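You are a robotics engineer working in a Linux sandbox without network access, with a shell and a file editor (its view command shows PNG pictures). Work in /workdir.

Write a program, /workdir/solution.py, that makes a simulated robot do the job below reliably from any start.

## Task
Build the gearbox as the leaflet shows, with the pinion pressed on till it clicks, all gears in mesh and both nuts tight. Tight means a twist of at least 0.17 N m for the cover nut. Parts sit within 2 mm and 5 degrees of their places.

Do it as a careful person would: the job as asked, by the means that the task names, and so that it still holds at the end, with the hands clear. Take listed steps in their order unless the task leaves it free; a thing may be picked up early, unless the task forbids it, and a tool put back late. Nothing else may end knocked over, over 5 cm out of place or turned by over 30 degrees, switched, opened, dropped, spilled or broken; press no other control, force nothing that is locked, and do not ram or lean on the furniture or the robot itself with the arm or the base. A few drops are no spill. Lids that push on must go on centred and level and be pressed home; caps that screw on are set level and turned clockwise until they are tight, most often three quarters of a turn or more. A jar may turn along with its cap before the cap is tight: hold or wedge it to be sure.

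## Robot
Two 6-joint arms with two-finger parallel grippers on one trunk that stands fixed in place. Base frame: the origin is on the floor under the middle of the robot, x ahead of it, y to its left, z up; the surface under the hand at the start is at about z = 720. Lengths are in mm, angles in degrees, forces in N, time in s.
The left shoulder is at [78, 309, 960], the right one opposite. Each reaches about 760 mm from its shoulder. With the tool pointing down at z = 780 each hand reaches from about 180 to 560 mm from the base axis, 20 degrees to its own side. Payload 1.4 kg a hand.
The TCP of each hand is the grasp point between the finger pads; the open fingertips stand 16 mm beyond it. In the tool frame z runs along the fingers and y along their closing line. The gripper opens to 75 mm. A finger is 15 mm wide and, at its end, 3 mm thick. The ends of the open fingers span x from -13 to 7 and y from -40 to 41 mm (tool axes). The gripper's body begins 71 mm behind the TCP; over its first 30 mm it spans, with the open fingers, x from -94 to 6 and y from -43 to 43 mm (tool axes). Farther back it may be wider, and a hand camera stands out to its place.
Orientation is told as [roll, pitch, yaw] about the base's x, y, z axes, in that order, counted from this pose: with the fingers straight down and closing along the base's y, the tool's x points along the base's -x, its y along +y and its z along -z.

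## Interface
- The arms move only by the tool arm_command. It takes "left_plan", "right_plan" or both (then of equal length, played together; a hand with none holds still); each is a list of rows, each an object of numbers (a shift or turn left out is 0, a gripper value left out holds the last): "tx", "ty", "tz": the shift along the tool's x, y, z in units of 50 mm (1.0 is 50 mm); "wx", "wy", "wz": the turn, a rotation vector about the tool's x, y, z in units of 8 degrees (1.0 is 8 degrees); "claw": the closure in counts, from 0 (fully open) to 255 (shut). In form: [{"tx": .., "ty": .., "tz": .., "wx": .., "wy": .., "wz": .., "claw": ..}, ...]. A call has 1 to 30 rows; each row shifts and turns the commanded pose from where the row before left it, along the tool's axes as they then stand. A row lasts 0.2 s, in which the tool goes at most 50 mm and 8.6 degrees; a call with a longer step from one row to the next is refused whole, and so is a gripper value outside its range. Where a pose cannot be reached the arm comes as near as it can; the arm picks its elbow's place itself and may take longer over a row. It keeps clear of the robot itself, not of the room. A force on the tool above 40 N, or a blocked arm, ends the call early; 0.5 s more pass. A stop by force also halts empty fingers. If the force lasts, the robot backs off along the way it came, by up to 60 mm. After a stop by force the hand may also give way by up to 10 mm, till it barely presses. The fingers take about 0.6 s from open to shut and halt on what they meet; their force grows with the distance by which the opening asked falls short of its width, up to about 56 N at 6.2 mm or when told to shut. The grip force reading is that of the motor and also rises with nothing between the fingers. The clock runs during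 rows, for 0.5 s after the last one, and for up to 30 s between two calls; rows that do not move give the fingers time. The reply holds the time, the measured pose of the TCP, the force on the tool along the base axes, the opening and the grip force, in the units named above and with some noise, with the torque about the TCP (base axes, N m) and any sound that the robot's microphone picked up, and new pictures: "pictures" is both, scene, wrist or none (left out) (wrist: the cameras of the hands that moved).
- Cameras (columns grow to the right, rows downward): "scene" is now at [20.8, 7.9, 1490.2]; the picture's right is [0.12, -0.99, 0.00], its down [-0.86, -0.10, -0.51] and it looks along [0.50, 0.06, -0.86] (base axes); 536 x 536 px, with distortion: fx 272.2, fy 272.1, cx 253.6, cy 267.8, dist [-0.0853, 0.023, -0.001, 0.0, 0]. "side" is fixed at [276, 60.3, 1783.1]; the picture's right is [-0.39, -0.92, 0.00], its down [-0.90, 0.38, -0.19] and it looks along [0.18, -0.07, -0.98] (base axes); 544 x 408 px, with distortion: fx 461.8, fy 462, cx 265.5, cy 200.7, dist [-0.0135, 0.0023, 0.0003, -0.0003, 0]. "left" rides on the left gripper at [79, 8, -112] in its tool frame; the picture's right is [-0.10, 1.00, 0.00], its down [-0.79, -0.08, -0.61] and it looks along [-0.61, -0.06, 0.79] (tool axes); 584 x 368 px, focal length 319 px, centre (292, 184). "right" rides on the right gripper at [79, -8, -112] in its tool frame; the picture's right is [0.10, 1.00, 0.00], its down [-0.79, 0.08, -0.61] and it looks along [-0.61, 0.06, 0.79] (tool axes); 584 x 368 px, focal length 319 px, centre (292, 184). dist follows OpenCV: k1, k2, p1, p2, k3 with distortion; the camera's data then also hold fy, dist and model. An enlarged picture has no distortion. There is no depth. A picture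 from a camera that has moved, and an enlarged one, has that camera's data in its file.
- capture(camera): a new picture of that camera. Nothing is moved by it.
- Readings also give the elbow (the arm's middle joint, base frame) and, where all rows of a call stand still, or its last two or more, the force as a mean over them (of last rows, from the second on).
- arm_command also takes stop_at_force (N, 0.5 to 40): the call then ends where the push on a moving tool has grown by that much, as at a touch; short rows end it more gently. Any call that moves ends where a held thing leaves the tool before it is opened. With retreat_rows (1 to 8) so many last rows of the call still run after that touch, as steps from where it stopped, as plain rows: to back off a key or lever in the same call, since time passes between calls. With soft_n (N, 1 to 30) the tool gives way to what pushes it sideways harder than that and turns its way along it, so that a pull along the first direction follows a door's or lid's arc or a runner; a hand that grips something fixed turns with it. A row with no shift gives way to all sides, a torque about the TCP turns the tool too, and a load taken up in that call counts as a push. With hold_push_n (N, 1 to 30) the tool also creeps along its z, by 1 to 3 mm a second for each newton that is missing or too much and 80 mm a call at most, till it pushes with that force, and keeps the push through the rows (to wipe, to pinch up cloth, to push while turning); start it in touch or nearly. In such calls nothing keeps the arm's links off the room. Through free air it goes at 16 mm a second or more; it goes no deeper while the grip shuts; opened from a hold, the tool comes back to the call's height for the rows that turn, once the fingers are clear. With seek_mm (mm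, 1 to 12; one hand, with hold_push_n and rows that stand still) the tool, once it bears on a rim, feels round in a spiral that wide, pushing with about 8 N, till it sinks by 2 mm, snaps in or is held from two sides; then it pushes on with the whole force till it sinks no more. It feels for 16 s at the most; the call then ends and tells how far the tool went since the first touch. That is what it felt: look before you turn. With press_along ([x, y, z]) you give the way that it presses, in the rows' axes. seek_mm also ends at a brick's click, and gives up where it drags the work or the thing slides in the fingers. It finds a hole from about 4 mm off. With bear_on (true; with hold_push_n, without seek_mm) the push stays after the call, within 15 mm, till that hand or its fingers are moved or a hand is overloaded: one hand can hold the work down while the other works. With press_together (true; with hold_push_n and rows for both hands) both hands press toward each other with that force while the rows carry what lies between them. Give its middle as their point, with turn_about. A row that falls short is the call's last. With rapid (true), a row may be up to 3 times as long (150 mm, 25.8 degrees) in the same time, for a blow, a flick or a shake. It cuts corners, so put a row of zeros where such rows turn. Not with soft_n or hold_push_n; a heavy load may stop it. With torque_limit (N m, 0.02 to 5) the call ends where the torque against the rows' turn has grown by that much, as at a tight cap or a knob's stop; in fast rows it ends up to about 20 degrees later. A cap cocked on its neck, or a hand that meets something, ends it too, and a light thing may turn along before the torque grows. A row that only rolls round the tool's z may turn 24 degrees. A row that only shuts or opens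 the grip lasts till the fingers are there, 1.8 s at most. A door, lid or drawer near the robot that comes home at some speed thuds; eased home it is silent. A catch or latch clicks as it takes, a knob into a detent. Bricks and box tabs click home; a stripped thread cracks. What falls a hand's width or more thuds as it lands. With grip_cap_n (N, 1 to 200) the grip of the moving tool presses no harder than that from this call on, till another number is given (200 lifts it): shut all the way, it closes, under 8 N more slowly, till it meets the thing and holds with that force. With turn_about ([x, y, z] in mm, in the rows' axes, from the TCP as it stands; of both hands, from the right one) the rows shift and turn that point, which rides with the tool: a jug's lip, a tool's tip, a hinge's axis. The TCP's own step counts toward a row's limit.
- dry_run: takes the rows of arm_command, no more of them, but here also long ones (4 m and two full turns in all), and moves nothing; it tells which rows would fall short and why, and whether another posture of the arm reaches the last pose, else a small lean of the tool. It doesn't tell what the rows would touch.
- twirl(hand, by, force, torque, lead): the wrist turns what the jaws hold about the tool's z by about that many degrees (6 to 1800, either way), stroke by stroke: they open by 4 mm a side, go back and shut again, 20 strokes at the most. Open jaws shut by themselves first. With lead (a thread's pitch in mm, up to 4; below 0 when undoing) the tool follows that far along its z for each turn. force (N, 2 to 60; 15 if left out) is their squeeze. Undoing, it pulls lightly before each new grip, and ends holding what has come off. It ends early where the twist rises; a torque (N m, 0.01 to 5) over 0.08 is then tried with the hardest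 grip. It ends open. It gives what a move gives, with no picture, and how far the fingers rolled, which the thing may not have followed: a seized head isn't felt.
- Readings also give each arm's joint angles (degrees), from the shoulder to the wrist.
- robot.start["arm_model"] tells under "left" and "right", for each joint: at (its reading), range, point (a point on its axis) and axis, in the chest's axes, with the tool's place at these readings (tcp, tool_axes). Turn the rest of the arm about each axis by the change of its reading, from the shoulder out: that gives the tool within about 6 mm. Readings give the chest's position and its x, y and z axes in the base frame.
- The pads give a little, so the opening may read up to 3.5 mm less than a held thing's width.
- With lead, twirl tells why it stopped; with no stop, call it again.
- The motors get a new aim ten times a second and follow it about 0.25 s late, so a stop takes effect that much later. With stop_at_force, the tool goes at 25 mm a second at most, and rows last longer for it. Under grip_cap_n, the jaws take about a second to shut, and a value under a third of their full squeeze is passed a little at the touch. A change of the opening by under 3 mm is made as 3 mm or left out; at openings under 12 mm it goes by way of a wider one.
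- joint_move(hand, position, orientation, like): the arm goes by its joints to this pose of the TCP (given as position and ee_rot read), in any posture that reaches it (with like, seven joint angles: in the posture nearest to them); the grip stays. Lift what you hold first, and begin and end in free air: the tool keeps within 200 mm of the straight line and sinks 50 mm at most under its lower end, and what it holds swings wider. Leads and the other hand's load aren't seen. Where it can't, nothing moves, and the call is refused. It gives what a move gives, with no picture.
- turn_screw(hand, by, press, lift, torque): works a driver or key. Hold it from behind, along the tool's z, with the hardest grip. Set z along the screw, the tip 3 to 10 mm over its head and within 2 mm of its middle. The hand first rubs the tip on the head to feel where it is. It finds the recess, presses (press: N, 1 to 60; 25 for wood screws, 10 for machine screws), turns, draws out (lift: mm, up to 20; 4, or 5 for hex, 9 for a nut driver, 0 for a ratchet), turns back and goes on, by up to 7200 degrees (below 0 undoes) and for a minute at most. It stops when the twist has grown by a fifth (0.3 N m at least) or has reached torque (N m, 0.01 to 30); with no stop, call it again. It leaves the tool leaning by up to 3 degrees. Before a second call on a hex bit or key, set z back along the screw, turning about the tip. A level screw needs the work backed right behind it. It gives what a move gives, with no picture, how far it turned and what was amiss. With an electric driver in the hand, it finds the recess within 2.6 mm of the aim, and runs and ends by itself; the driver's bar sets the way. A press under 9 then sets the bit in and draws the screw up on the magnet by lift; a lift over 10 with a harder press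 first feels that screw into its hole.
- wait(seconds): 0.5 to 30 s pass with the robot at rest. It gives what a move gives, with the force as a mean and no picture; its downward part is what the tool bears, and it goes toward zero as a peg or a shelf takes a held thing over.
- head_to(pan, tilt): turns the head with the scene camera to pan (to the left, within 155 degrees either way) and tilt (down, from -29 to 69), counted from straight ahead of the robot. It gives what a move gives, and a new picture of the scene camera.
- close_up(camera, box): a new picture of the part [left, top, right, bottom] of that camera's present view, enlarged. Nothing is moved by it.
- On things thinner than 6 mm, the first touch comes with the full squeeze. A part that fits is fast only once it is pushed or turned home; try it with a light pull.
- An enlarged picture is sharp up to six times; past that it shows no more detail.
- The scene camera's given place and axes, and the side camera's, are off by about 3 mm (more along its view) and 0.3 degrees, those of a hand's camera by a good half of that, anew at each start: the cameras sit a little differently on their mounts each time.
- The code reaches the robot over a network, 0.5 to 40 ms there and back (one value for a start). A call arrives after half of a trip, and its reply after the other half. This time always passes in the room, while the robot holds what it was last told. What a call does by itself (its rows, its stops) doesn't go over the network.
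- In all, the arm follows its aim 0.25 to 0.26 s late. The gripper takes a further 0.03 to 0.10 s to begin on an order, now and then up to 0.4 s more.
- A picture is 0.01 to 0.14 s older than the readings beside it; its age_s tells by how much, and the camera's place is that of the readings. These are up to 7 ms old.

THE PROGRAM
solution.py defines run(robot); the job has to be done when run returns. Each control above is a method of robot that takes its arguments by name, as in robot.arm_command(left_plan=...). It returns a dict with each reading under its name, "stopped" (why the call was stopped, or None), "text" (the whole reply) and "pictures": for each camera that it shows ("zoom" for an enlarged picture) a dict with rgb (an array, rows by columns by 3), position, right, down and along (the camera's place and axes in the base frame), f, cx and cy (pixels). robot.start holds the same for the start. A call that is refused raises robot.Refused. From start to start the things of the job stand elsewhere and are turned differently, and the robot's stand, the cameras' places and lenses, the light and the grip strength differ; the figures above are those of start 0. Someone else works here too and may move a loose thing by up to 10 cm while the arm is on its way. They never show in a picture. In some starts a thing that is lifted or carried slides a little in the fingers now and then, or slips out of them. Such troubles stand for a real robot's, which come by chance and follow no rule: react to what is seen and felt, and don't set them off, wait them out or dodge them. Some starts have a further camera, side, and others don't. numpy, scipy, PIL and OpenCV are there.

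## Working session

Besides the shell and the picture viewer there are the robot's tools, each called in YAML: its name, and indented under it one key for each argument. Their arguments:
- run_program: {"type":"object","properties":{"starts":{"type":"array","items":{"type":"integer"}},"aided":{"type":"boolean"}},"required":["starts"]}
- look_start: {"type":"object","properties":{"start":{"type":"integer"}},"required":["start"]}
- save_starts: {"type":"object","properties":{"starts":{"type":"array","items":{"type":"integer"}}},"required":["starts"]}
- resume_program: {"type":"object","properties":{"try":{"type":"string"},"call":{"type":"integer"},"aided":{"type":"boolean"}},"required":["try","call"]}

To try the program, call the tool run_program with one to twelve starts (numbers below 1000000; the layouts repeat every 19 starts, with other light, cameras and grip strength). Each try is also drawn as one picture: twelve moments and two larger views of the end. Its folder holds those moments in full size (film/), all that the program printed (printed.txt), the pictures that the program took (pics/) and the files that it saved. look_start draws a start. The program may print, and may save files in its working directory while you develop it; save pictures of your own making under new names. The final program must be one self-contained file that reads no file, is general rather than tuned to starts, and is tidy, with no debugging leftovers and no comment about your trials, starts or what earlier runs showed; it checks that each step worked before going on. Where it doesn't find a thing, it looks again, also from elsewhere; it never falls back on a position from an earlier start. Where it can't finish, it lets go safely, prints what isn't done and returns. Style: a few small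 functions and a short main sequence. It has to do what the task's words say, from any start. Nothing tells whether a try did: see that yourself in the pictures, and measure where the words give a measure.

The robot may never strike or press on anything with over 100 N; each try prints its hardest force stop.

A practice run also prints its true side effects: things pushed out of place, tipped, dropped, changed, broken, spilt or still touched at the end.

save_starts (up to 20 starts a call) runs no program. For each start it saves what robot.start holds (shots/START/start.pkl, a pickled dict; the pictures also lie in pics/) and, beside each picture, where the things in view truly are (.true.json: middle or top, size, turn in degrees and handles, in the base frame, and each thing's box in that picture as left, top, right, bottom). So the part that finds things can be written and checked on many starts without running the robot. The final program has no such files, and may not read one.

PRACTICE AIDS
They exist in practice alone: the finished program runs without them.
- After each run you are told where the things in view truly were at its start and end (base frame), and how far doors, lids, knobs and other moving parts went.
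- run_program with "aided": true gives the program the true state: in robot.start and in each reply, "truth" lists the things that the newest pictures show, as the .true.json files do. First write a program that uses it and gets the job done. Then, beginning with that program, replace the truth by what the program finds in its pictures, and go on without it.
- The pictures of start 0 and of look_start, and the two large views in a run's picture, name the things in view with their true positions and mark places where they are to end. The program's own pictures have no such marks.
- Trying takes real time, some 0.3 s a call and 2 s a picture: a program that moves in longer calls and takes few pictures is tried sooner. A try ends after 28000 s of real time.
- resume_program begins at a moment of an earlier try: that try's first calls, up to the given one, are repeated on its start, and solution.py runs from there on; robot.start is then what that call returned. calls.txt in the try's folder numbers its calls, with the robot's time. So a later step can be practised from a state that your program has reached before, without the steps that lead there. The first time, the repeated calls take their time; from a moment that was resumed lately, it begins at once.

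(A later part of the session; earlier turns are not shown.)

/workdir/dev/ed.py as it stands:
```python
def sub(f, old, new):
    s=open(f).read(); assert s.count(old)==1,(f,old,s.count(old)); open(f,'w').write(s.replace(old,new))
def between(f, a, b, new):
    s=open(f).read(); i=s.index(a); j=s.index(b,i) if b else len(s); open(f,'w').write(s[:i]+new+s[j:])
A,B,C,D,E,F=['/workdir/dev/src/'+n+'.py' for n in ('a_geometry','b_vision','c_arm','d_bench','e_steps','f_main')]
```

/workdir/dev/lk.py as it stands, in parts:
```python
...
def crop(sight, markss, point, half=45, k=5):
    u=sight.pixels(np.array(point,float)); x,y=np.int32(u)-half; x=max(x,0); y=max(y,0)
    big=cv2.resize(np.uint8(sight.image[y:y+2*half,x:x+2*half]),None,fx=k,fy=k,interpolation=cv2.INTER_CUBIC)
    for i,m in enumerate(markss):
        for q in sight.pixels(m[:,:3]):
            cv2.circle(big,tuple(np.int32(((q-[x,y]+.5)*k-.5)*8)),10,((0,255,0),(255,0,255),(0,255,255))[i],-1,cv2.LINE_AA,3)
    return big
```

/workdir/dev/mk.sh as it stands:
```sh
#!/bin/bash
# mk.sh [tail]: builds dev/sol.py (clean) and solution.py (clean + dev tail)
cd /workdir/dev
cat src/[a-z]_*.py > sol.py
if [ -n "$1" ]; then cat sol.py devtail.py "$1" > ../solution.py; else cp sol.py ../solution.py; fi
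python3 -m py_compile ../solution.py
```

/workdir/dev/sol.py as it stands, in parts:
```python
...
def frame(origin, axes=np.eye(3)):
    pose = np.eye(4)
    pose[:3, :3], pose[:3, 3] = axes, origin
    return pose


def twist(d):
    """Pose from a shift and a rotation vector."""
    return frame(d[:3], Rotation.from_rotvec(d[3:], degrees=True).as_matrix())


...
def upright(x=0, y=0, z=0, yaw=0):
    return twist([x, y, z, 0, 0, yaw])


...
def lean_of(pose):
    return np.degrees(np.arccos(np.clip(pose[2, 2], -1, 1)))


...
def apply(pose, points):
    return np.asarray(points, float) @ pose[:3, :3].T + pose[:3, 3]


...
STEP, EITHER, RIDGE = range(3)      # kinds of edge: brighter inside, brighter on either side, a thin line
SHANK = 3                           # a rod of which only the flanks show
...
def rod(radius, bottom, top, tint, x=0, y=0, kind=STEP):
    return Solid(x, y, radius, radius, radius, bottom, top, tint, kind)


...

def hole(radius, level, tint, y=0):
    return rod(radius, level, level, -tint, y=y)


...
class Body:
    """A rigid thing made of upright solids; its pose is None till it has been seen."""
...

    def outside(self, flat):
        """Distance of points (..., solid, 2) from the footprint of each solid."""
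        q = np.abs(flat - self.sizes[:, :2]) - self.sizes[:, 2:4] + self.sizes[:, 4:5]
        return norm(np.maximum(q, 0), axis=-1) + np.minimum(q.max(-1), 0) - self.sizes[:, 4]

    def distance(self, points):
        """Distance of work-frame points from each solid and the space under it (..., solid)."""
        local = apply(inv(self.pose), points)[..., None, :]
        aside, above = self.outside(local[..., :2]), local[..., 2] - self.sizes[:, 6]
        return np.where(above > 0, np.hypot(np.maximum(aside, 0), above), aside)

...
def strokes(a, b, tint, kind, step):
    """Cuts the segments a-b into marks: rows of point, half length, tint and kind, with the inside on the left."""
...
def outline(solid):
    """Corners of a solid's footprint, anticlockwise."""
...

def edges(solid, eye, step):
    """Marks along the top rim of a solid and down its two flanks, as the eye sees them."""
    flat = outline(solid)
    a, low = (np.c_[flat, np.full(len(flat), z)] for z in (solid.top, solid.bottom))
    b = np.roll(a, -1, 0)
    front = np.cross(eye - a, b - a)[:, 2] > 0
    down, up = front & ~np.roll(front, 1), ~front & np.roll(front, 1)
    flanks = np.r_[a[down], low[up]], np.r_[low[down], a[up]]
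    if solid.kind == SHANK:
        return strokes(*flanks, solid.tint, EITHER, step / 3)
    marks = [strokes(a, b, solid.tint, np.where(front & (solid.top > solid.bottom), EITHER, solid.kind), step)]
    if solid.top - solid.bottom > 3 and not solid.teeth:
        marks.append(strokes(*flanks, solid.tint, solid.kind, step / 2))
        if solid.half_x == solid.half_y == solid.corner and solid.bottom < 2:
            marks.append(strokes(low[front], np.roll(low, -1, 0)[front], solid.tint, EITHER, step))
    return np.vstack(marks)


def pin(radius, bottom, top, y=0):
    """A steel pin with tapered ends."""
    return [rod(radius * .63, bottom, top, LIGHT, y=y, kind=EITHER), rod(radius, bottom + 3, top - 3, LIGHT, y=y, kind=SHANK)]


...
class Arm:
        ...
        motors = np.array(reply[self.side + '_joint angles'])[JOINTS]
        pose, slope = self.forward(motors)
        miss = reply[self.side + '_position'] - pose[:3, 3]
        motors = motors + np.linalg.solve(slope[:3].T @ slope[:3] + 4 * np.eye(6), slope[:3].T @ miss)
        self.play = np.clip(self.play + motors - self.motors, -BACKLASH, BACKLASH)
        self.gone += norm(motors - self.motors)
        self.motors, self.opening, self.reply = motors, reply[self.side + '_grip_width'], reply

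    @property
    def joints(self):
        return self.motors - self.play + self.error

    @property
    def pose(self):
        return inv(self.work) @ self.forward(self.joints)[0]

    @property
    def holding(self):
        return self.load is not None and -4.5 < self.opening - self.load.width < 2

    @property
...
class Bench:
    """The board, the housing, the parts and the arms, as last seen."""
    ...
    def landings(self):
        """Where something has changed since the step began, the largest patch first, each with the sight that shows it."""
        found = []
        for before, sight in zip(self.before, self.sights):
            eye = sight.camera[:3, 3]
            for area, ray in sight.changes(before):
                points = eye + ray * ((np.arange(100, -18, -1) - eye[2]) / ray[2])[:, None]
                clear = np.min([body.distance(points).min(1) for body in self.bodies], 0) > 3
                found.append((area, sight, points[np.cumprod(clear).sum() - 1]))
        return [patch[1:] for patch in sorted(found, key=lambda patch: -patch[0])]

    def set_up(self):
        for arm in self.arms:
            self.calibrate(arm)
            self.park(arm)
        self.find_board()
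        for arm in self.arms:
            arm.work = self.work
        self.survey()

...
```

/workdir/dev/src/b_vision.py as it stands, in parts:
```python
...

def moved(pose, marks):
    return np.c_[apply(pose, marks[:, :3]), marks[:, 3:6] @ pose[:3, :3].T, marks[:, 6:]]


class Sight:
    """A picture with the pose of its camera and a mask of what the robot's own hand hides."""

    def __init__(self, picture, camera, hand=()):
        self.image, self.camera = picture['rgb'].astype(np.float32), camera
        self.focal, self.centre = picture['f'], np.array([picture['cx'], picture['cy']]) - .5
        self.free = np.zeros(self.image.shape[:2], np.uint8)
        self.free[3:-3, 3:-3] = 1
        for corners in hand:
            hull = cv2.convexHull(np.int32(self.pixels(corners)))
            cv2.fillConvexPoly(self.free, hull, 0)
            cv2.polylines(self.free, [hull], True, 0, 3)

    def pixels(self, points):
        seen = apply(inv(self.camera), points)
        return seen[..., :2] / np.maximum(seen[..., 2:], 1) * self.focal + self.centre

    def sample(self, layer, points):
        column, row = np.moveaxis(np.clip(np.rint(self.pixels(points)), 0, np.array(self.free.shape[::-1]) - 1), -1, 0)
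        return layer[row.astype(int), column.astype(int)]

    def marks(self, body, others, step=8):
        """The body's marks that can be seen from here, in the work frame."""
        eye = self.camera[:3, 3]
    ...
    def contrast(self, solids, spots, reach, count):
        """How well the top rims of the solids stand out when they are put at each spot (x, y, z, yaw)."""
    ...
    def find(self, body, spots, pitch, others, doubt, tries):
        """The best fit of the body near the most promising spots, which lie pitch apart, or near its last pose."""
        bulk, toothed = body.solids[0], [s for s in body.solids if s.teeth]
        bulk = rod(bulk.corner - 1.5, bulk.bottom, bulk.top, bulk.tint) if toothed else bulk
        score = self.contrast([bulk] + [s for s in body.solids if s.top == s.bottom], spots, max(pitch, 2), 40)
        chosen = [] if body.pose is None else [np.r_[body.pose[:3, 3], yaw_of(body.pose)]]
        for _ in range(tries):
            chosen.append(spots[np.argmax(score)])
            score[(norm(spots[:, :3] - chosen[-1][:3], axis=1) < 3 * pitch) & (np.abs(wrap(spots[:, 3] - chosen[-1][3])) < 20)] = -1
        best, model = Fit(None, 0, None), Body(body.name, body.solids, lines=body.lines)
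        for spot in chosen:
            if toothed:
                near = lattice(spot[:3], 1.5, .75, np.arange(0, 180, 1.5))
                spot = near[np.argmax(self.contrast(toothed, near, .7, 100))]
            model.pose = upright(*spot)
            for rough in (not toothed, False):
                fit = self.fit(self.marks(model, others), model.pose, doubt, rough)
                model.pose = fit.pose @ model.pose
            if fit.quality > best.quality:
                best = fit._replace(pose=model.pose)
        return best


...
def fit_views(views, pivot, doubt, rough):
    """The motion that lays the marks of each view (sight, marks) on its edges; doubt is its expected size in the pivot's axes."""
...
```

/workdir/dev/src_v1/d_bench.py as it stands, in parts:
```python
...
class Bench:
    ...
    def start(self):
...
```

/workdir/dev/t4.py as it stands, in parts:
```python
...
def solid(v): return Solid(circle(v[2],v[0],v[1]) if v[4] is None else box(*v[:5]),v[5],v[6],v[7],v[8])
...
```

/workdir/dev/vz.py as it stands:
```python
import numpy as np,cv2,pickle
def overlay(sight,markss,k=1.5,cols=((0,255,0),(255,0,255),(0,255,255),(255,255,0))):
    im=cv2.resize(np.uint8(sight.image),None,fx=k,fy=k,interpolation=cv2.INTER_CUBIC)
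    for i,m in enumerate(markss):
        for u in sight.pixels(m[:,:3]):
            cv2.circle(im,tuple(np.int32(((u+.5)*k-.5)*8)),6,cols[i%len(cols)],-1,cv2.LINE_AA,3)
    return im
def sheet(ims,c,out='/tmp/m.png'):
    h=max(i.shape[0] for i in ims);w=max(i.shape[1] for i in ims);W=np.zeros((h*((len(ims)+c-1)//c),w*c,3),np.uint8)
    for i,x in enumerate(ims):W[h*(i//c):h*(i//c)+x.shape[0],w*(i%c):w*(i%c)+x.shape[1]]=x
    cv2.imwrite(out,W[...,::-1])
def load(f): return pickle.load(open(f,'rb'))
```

```bash
cd /workdir/dev; grep -hE "LANDINGS|FAIL|SETB" ../runs/028_*/dev.log | sed 's/array//g' | cut -c1-330; cat > dr.py <<'EOF'
from u3 import *
def unpack(x):
    s=Sight(dict(rgb=x[0],f=x[2],cx=x[3][0]+.5,cy=x[3][1]+.5),x[1]); s.free=x[4]; return s
def drop(f):
    d=f.split('/dr/')[0]; b=Bench(types.SimpleNamespace(start=load(d+'/st/start.pkl'))); i,st,B,S,H,t0,t1=load(f); b.work=st['work']
    for p,x in zip(b.parts,st['parts']): p.__dict__.update(x)
    for a,x in zip(b.arms,st['arms']): a.__dict__.update(x)
    b.before=[unpack(x) for x in B]; b.sights=[unpack(x) for x in S]; H=[(p,b.sights[n],unpack(h)) for p,n,h in H]
    part=b.parts[i]; h=[t for t in t0+t1 if 'housing' in t['name']][0]; o=np.array(h['centre'][:2]+[740])
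    T=[(np.array(t['centre'])-o,t['tilt'],t['yaw']) for t in t1+t0 if part.name.split()[0] in t['name'] and 'housing' not in t['name'] and (part.name!='cover' or 'bearing' in t['name'])]
    return b,part,H,(min(T,key=lambda t:norm(t[0]-H[0][0])) if H and T else None)
FS=sorted(glob.glob('/workdir/runs/*/dr/*.pkl'))
if __name__=='__main__':
    ims=[]
    for f in FS:
        b,part,H,T=drop(f)
        for p,s,h in H: ims+=[crop(s,[],p,45,1.7),crop(h,[],p,51,1.5)]
    sheet(ims,8)
EOF
python3 dr.py
```

```text
LANDINGS axle [([-125.63,   12.61,   64.  ]), ([-125.77,   12.53,   64.  ]), ([-120.54,  103.87,   21.  ])] [('gear axle', -95.0, 25.0, -1.0, -175.0, 90), ('gear axle', -125.0, 55.0, 3.0, -90.0, 0), ('gear axle', -125.0, 10.0, 3.0, -90.0, 0)]
LANDINGS pinion [([ 65.44, 169.09,   3.  ]), ([-4.9, 93.1, 83. ]), ([-4.13, 92.78, 83.  ])] [('motor pinion', 24.0, 109.0, 34.0, -133.0, 0)]
LANDINGS axle [([12.27, 46.71, 37.  ]), ([12.17, 46.41, 37.  ]), ([-120.81,   58.2 ,   21.  ]), ([-120.5 ,   57.82,   21.  ])] [('gear axle', -95.0, 25.0, -1.0, -175.0, 90), ('gear axle', 14.0, 47.0, 33.0, -15.0, 90), ('gear axle', -125.0, 10.0, 3.0, -90.0, 0)]
LANDINGS pillar [([ -2.37, 141.51,   3.  ]), ([-46.01, 260.57,  16.  ])] [('cover pillar', -2.0, 142.0, -2.0, 178.0, 104), ('cover pillar', -45.0, -262.0, 0.0, -90.0, 0)]
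SETBACK in pick the nut is not where it was
FAIL the nut is not where it was
LANDINGS axle [([-86.22, -45.79,   3.  ]), ([-86.23, -45.48,   3.  ]), ([-119.18,   12.21,   21.  ]), ([-119.24,   12.19,   21.  ])] [('gear axle', -95.0, 25.0, -1.0, -175.0, 90), ('gear axle', 14.0, 47.0, 33.0, -15.0, 90), ('gear axle', -83.0, -46.0, -1.0, 178.0, 90)]
LANDINGS white gear [([-7.28, 34.09, 37.  ]), ([ -26.9, -175.8,    3. ]), ([-7.16, 33.83, 37.  ])] [('gear axle', -95.0, 25.0, -1.0, -175.0, 90), ('gear axle', 14.0, 47.0, 33.0, -15.0, 90), ('gear axle', -83.0, -46.0, -1.0, 178.0, 90), ('white gear', -9.0, 36.0, 33.0, -62.0, 13), ('yellow gear', 55.0, 255.0, 0.0, -90.0, 0), ('re
LANDINGS pillar [([  51.71, -192.69,    3.  ]), ([ -45.55, -265.3 ,   15.  ])] [('cover pillar', -2.0, 142.0, -2.0, 178.0, 104), ('cover pillar', 55.0, -192.0, -2.0, 135.0, 90)]
LANDINGS blue gear [([  52.82, -255.22,   21.  ]), ([  25.19, -175.92,    3.  ])] [('gear axle', -95.0, 25.0, -1.0, -175.0, 90), ('gear axle', 14.0, 47.0, 33.0, -15.0, 90), ('gear axle', -83.0, -46.0, -1.0, 178.0, 90), ('white gear', -9.0, 36.0, 33.0, -62.0, 13), ('yellow gear', 55.0, 255.0, 0.0, -90.0, 0), ('red gear', -30.0, 1
LANDINGS nut [([-135.81,  194.63,    3.  ]), ([-83.9 ,  79.38,   3.  ]), ([-82.59,  74.17,   3.  ])] [('cover nut', -179.0, 220.0, 0.0, -90.0, 0), ('cover nut', -83.0, 80.0, 0.0, -102.0, 0)]
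LANDINGS yellow gear [([85.07, 85.7 ,  3.  ]), ([84.99, 85.77,  3.  ]), ([ 53.46, 253.51,   3.  ])] [('gear axle', -95.0, 25.0, -1.0, -175.0, 90), ('gear axle', 14.0, 47.0, 33.0, -15.0, 90), ('gear axle', -83.0, -46.0, -1.0, 178.0, 90), ('white gear', -9.0, 36.0, 33.0, -62.0, 13), ('yellow gear', 87.0, 87.0, 0.0, -177.0, 0), ('r
LANDINGS red gear [([  0.26, -12.04,  37.  ]), ([  0.37, -12.54,  37.  ]), ([-31.39, 188.25,   3.  ])] [('gear axle', -95.0, 25.0, -1.0, -175.0, 90), ('gear axle', 14.0, 47.0, 33.0, -15.0, 90), ('gear axle', -83.0, -46.0, -1.0, 178.0, 90), ('white gear', -9.0, 36.0, 33.0, -62.0, 13), ('yellow gear', 87.0, 87.0, 0.0, -177.0, 0), 
LANDINGS cover [([-137.04, -179.75,    3.  ]), ([ -85.22, -106.04,    3.  ]), ([-137.15,  -84.22,    3.  ]), ([-84.51, -37.22,   3.  ]), ([-51.31, -93.41,   3.  ]), ([-44.96, -50.94,   5.  ]), ([-56.34,   2.55,   3.  ]), ([-56.28,   2.78,   3.  ])] [('cover pillar', -2.0, 142.0, -2.0, 178.0, 104), ('cover pillar', 55.0, -192.0, 
LANDINGS axle [([14.72, 59.93, 37.  ]), ([-121.28,  101.51,   21.  ])] [('gear axle', 24.202375862818144, 60.33372165970668, 33.0, -38.0, 93), ('gear axle', -119.79762413718186, 52.33372165970668, 3.0, -90.0, 0), ('gear axle', -119.79762413718186, 7.3337216597066845, 3.0, -90.0, 0)]
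LANDINGS pinion [([ 64.63, 169.1 ,   3.  ]), ([19.36, 92.98, 37.  ]), ([ -4.12, 101.13,  74.  ])] [('motor pinion', 24.202375862818144, 95.33372165970668, 34.0, -119.0, 0)]
LANDINGS axle [([ 92.99, -34.7 ,   3.  ]), ([ 85.85, -29.65,   3.  ]), ([-121.27,   55.66,   21.  ])] [('gear axle', 24.202375862818144, 60.33372165970668, 33.0, -38.0, 93), ('gear axle', 102.20237586281814, -36.66627834029332, 0.0, 143.0, 90), ('gear axle', -119.79762413718186, 7.3337216597066845, 3.0, -90.0, 0)]
LANDINGS pillar [([-118.22,  191.43,    3.  ]), ([-46.01, 262.56,  16.  ]), ([-148.16,  189.92,   15.  ]), ([-136.46,  194.25,   15.  ])] [('cover pillar', -111.79762413718186, 191.3337216597067, -2.0, -175.0, 90), ('cover pillar', -39.797624137181856, -264.66627834029333, 0.0, -90.0, 0)]
LANDINGS nut [([-135.44,  253.73,    3.  ]), ([-60.72, 100.71,   3.  ])] [('cover nut', -54.797624137181856, 99.33372165970668, 0.0, -23.0, 0), ('cover nut', -130.79762413718186, 192.3337216597067, 0.0, -91.0, 0)]
LANDINGS axle [([ -4.55, -21.4 ,  53.  ]), ([ -4.75, -21.36,  53.  ]), ([-121.25,    9.79,   21.  ]), ([-121.26,    9.79,   21.  ])] [('gear axle', 24.202375862818144, 60.33372165970668, 33.0, -38.0, 93), ('gear axle', 102.20237586281814, -36.66627834029332, 0.0, 78.0, 90), ('gear axle', -1.797624137181856, -23.666278340293317, 
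LANDINGS white gear [([-3.37, 49.9 , 37.  ]), ([ -26.96, -175.31,    3.  ]), ([-10.38,  27.86,  37.  ])] [('gear axle', 21.202375862818144, 63.33372165970668, 33.0, 133.0, 92), ('gear axle', 102.20237586281814, -36.66627834029332, 0.0, 78.0, 90), ('gear axle', -1.797624137181856, -23.666278340293317, 34.0, -105.0, 5), ('white ge
LANDINGS pillar [([  -8.47, -147.56,    3.  ]), ([ -45.29, -264.69,   15.  ])] [('cover pillar', -111.79762413718186, 191.3337216597067, -2.0, -175.0, 90), ('cover pillar', -0.797624137181856, -150.6662783402933, -2.0, 0.0, 90)]
LANDINGS blue gear [([  53.4 , -252.88,   21.  ]), ([ 213.66, -145.91,  -17.  ])] [('gear axle', 21.202375862818144, 63.33372165970668, 33.0, 133.0, 92), ('gear axle', 102.20237586281814, -36.66627834029332, 0.0, 96.0, 90), ('gear axle', -1.797624137181856, -23.666278340293317, 34.0, -105.0, 5), ('white gear', -6.797624137181856
LANDINGS nut [([-128.5 ,  192.31,    3.  ]), ([-85.13, 197.65,   3.  ]), ([-82.89,  78.3 ,   3.  ])] [('cover nut', -54.797624137181856, 99.33372165970668, 0.0, -23.0, 0), ('cover nut', -76.79762413718186, 76.33372165970668, 0.0, -94.0, 0)]
LANDINGS yellow gear [([-15.63,  47.7 ,  37.  ]), ([ 53.36, 253.88,   3.  ]), ([ 6.68, 24.88, 37.  ]), ([-38.19,  29.78,  13.  ])] [('gear axle', 17.202375862818144, 67.33372165970668, 33.0, 139.0, 90), ('gear axle', 102.20237586281814, -36.66627834029332, 0.0, 98.0, 90), ('gear axle', -1.797624137181856, -22.666278340293317, 34
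LANDINGS red gear [([-43.22,   4.55,  13.  ]), ([-43.15,   4.16,  13.  ]), ([-31.85, 188.89,   3.  ]), ([ 1.64, 28.11, 37.  ]), ([ 5.19, 21.26, 37.  ])] [('gear axle', 17.202375862818144, 67.33372165970668, 33.0, 139.0, 90), ('gear axle', 102.20237586281814, -36.66627834029332, 0.0, 101.0, 90), ('gear axle', -1.797624137181856, 
LANDINGS cover [([-137.7 , -176.83,    3.  ]), ([-78.3 ,  31.58,   3.  ]), ([-78.94, -29.89,   3.  ]), ([14.6 , 40.62, 37.  ]), ([15.89, 23.15, 37.  ]), ([ -4.42, -21.33,  53.  ]), ([ -4.45, -21.45,  53.  ])] [('cover pillar', -76.79762413718186, 196.3337216597067, -3.0, -176.0, 90), ('cover pillar', -0.797624137181856, -150.666Traceback (most recent call last):
  File "/workdir/dev/dr.py", line 16, in <module>
    b,part,H,T=drop(f)
               ~~~~^^^
  File "/workdir/dev/dr.py", line 9, in drop
    part=b.parts[i]; h=[t for t in t0+t1 if 'housing' in t['name']][0]; o=np.array(h['centre'][:2]+[740])
                       ~~~~~~~~~~~~~~~~~~~~~~~~~~~~~~~~~~~~~~~~~~~~^^^
IndexError: list index out of range
```

View /tmp/m.png

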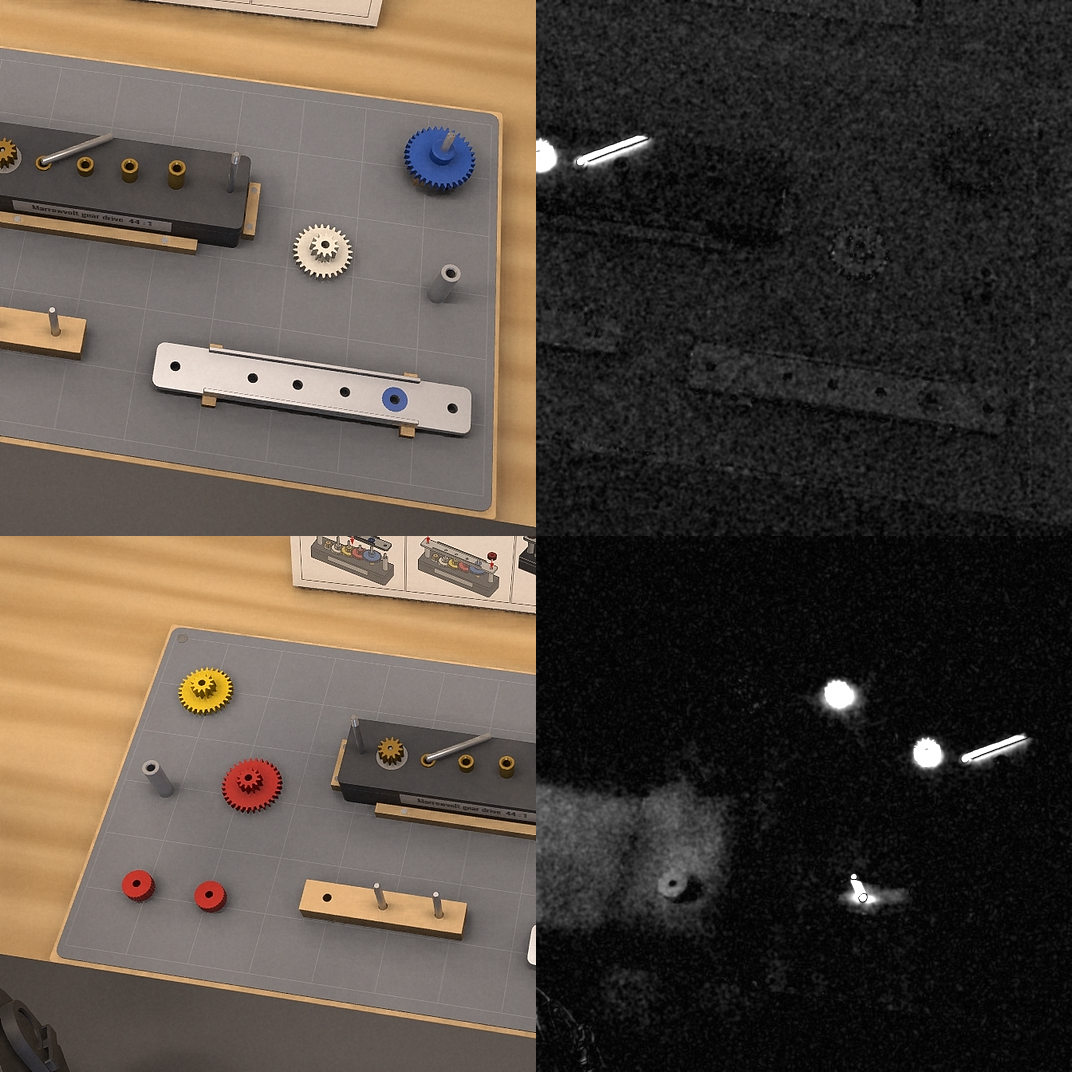

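```bash
cd /workdir/dev; sed -i "s/h=\[t for t in t0+t1 if 'housing' in t\['name'\]\]\[0\]; /h=[t for t in b.robot.start['truth'] if 'housing' in t['name']][0]; /" dr.py; python3 dr.py
```

```text
(no output)
```

View /tmp/m.png

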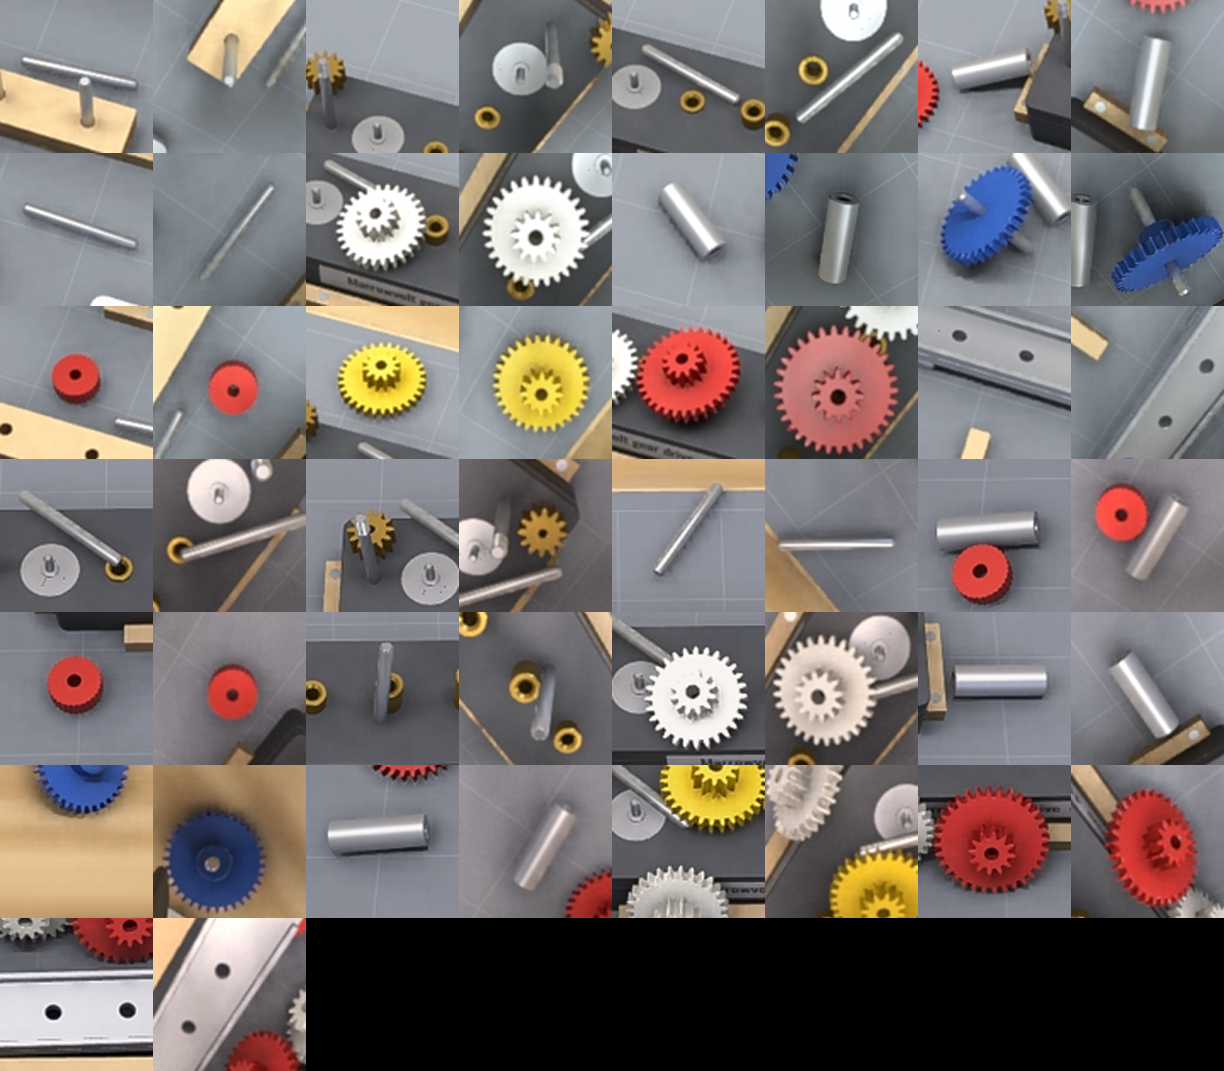

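```bash
cd /workdir/dev; python3 - <<'EOF'
from ed import *
between(A, 'def edges(', 'def pin(', '''def moved(pose, marks):
    return np.c_[apply(pose, marks[:, :3]), marks[:, 3:6] @ pose[:3, :3].T, marks[:, 6:]]


def edges(solid, eye, step):
    """Marks along the rims of a solid and down its two flanks, as the eye sees them."""
    if eye[2] < solid.bottom < solid.top:
        flip = twist([2 * solid.x, 0, solid.bottom + solid.top, 0, 180, 0])
        return moved(flip, edges(solid, apply(flip, eye), step))
    flat = outline(solid)
    a, low = (np.c_[flat, np.full(len(flat), z)] for z in (solid.top, solid.bottom))
    b = np.roll(a, -1, 0)
    front = np.cross(eye - a, b - a)[:, 2] > 0
    down, up = front & ~np.roll(front, 1), ~front & np.roll(front, 1)
    flanks = np.r_[a[down], low[up]], np.r_[low[down], a[up]]
    if solid.kind == SHANK:
        return strokes(*flanks, solid.tint, EITHER, step / 3)
    shown = front | (eye[2] > solid.top) | (solid.top == solid.bottom)
    marks = [strokes(a[shown], b[shown], solid.tint, np.where(front[shown] & (solid.top > solid.bottom), EITHER, solid.kind), step)]
    if solid.top - solid.bottom > 3 and not solid.teeth:
        marks.append(strokes(*flanks, solid.tint, solid.kind, step / 2))
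        if solid.half_x == solid.half_y == solid.corner and solid.bottom < 2:
            marks.append(strokes(low[front], np.roll(low, -1, 0)[front], solid.tint, EITHER, step))
    return np.vstack(marks)


''')
between(B, 'def moved', 'class Sight', '')
sub(A, '''def hole(''', '''def toothless(solid):
    return rod(solid.corner - 1.5, solid.bottom, solid.top, solid.tint) if solid.teeth else solid


def hole(''')
sub(B, '''        bulk, toothed = body.solids[0], [s for s in body.solids if s.teeth]
        bulk = rod(bulk.corner - 1.5, bulk.bottom, bulk.top, bulk.tint) if toothed else bulk
        score = self.contrast([bulk] + [s for s in body.solids if s.top == s.bottom], spots, max(pitch, 2), 40)
''', '''        flats, toothed = [s for s in body.solids if s.top == s.bottom], [s for s in body.solids if s.teeth]
        score = self.contrast([toothless(body.solids[0])] + flats, spots, max(pitch, 2), 40)
''')
sub(A, '''    def outside(self''', '''    @property
    def middle(self):
        return apply(self.pose, [0, 0, self.sizes[0, 5:].mean()])

    def outside(self''')
sub(D, "clear = np.min([body.distance(points).min(1) for body in self.bodies], 0) > 3", "clear = np.min([body.distance(points)[:, 0] for body in self.bodies if body.radius > 20], 0) > 6")
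sub(D, '''    def set_up(self):''', '''    def match(self, solids, pose, sights, doubt, rough=True):
        """Fits solids that may lie in any way to several sights at once; doubt is in the first camera's axes."""
        model = Body('', solids, pose)
        views = [(sight, sight.marks(model, self.bodies)) for sight in sights]
        fit = fit_views(views, frame(model.middle, sights[0].camera[:3, :3]), np.array(doubt), rough)
        return fit._replace(pose=fit.pose @ pose)

    def seek_fallen(self, part, point, sights):
        """Fits a part near a point in all the ways in which it may have come to lie."""
        plain = [toothless(solid) for solid in part.solids]
        if part.round:
            turns = [[0, 0, 0]] + [lean * np.array([np.cos(a), np.sin(a), 0]) for lean in (25, 50, 70, 90) for a in np.radians(range(0, 360, 20))]
        else:
            turns = [[0, 0, yaw] for yaw in range(0, 360, 8)]
        poses = [twist([*point, *turn]) @ upright(z=-part.sizes[0, 5:].mean()) for turn in turns]
        for count, doubt in ((12, [4, 4, 10, 9, 9, 9]), (4, [2, 2, 4, 6, 6, 6]), (1, [1, 1, 2, 3, 3, 3])):
            fits = sorted((self.match(plain, pose, sights, doubt) for pose in poses), key=lambda fit: -fit.quality)
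            poses = [fit.pose for fit in fits[:count]]
        if plain != part.solids:
            for _ in range(2):
                fits = [self.match(part.solids, poses[0] @ upright(yaw=yaw), sights, [1, 1, 1, 2, 2, 2], False) for yaw in range(0, 90, 2)]
                poses = [max(fits, key=lambda fit: fit.quality).pose]
        return self.match(part.solids, poses[0], sights, [1, 1, 1, 2, 2, 2], False)

    def set_up(self):''')
sub(D, "if plain != part.solids:", "if part.solids[0].teeth:")
EOF
./mk.sh x8.py; cat > u17.py <<'EOF'
from dr import *
ims=[]; k=int(sys.argv[1])
for f in FS[k::2] if len(sys.argv)<3 else [FS[int(i)] for i in sys.argv[2:]]:
    b,part,H,T=drop(f)
    if not H: continue
    p0,s,h=H[0]; t=time.time()
    L=[x for x in b.landings() if x[0] is s]; p=min(L,key=lambda x:norm(s.pixels(x[1])-s.pixels(p0)))[1]
    fit=b.seek_fallen(part,p,[s,h]); part.pose=fit.pose; c=apply(fit.pose,[0,0,part.height/2])
    print(FS.index(f),part.name.ljust(11),'q%.2f'%fit.quality,'at',c,'lean %.0f'%lean_of(fit.pose),'| err',c-T[0],'true lean',T[1],'| start off',p-part.middle,'%.0fs'%(time.time()-t),flush=True)
    ims+=[crop(s,[s.marks(part,b.bodies)],c,45,1.7),crop(h,[h.marks(part,b.bodies)],c,51,1.5)]
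sheet(ims,8,'/tmp/m%d.png'%k)
EOF
export OMP_NUM_THREADS=1; (python3 u17.py 0 > /tmp/a0.txt &); python3 u17.py 1 > /tmp/a1.txt; sleep 15; sort -n /tmp/a0.txt /tmp/a1.txt
```

```text
0 axle        q0.68 at [-97.8  23.7   5.2] lean 102 | err [ 27.2  13.7 -26.8] true lean 0 | start off [-1.9  0.4  0.8] 2s
1 pinion      q0.69 at [ 25.  109.1  40. ] lean 6 | err [ 1.   0.1 -0. ] true lean 0 | start off [-2.2 -2.   0. ] 3s
2 axle        q0.62 at [14.6 46.8 34.6] lean 86 | err [ 0.6 -0.2 -2.4] true lean 90 | start off [-4.2 -0.9  5.4] 2s
3 pillar      q0.66 at [ -2.3 141.6  11.9] lean 104 | err [-0.3 -0.4 -0.1] true lean 104 | start off [-1.8 -1.2 -5.9] 2s
4 axle        q0.67 at [-87.1 -47.    7.8] lean 75 | err [-4.1 -1.   4.8] true lean 90 | start off [-0.5  0.9 -1.8] 2s
5 white gear  q0.69 at [-9.  35.8 47.2] lean 13 | err [ 0.  -0.2  0.2] true lean 13 | start off [-0.9 -1.5 -1.8] 4s
6 pillar      q0.70 at [  56.1 -190.7    2.9] lean 89 | err [ 1.1  1.3 -4.1] true lean 90 | start off [-6.3 -1.7  3.1] 2s
7 blue gear   q0.21 at [  23.6 -178.     4.1] lean 86 | err [  3.6  -4.  -13.9] true lean 127 | start off [ 7.2 -0.5  2.4] 5s
8 nut         q0.70 at [-83.   79.8   5.6] lean 2 | err [ 0.  -0.2 -0.4] true lean 0 | start off [-2.3 -1.3 -0.3] 2s
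9 yellow gear q0.64 at [87.1 87.2  8.5] lean 2 | err [0.1 0.2 0.5] true lean 0 | start off [-4.4 -2.3  3. ] 4s
10 red gear    q0.34 at [  1.3 -12.1  40.6] lean 18 | err [  5.3  -2.1 -16.4] true lean 15 | start off [-4.1 -1.5  4.6] 4s
11 cover       q0.77 at [-68.5 -92.    7.9] lean 11 | err [-0.5 -0.  -0.1] true lean 11 | start off [-17.6 -14.1   0.6] 3s
12 axle        q0.65 at [21.3 62.5 31.6] lean 98 | err [ 2.3 -0.5 -6.4] true lean 93 | start off [-8.2 -2.8  8.4] 2s
13 pinion      q0.61 at [20.1 97.4 39.9] lean 17 | err [ 1.1 -0.6 -0.1] true lean 0 | start off [-2.4 -4.8  0.1] 3s
14 axle        q0.62 at [ 97.7 -33.1  -6.5] lean 104 | err [ 0.7  0.9 -9.5] true lean 90 | start off [-6.6 -1.5 12.5] 2s
15 pillar      q0.70 at [-116.6  194.1    6.6] lean 89 | err [ 0.4  0.1 -0.4] true lean 90 | start off [-2.6 -3.4 -0.6] 2s
16 nut         q0.74 at [-60.3 101.4   5.7] lean 3 | err [-0.3 -0.6 -0.3] true lean 0 | start off [-1.7 -1.1 -0.5] 2s
17 axle        q0.80 at [  5.2 -23.1  20.6] lean 63 | err [ 12.2  -2.1 -42.4] true lean 5 | start off [-2.7  1.2 19.4] 2s
18 white gear  q0.46 at [-3.6 46.2 39.5] lean 129 | err [ 8.4 -0.8 -8.5] true lean 16 | start off [ 2.9  3.5 -3. ] 4s
19 pillar      q0.79 at [  -5.6 -147.6    7. ] lean 89 | err [0.4 0.4 0. ] true lean 90 | start off [-4.4  0.6 -1. ] 2s
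20 blue gear   q0.59 at [ 220.5 -147.8    0.2] lean 28 | err [ 2.5  1.2 -3.8] true lean 34 | start off [ -9.3  -0.9 -10.1] 4s
21 nut         q0.58 at [-79.1 194.1  -1.4] lean 78 | err [-19.1  92.1  -7.4] true lean 0 | start off [-7.9  2.7  7.3] 2s
22 yellow gear q0.27 at [-7.5 42.4 29.5] lean 99 | err [-20.5   5.4 -15.5] true lean 8 | start off [-10.4  -0.2   9.6] 3s
23 red gear    q0.72 at [-41.2   6.5  17.6] lean 131 | err [ 8.8 -0.5 -6.4] true lean 51 | start off [  5.3  -1.9 -15.2] 3s
24 cover       q0.51 at [-89.2  18.3  13. ] lean 4 | err [-1.2 18.3  1. ] true lean 4 | start off [ 9.7 13.  -4.5] 3s
```

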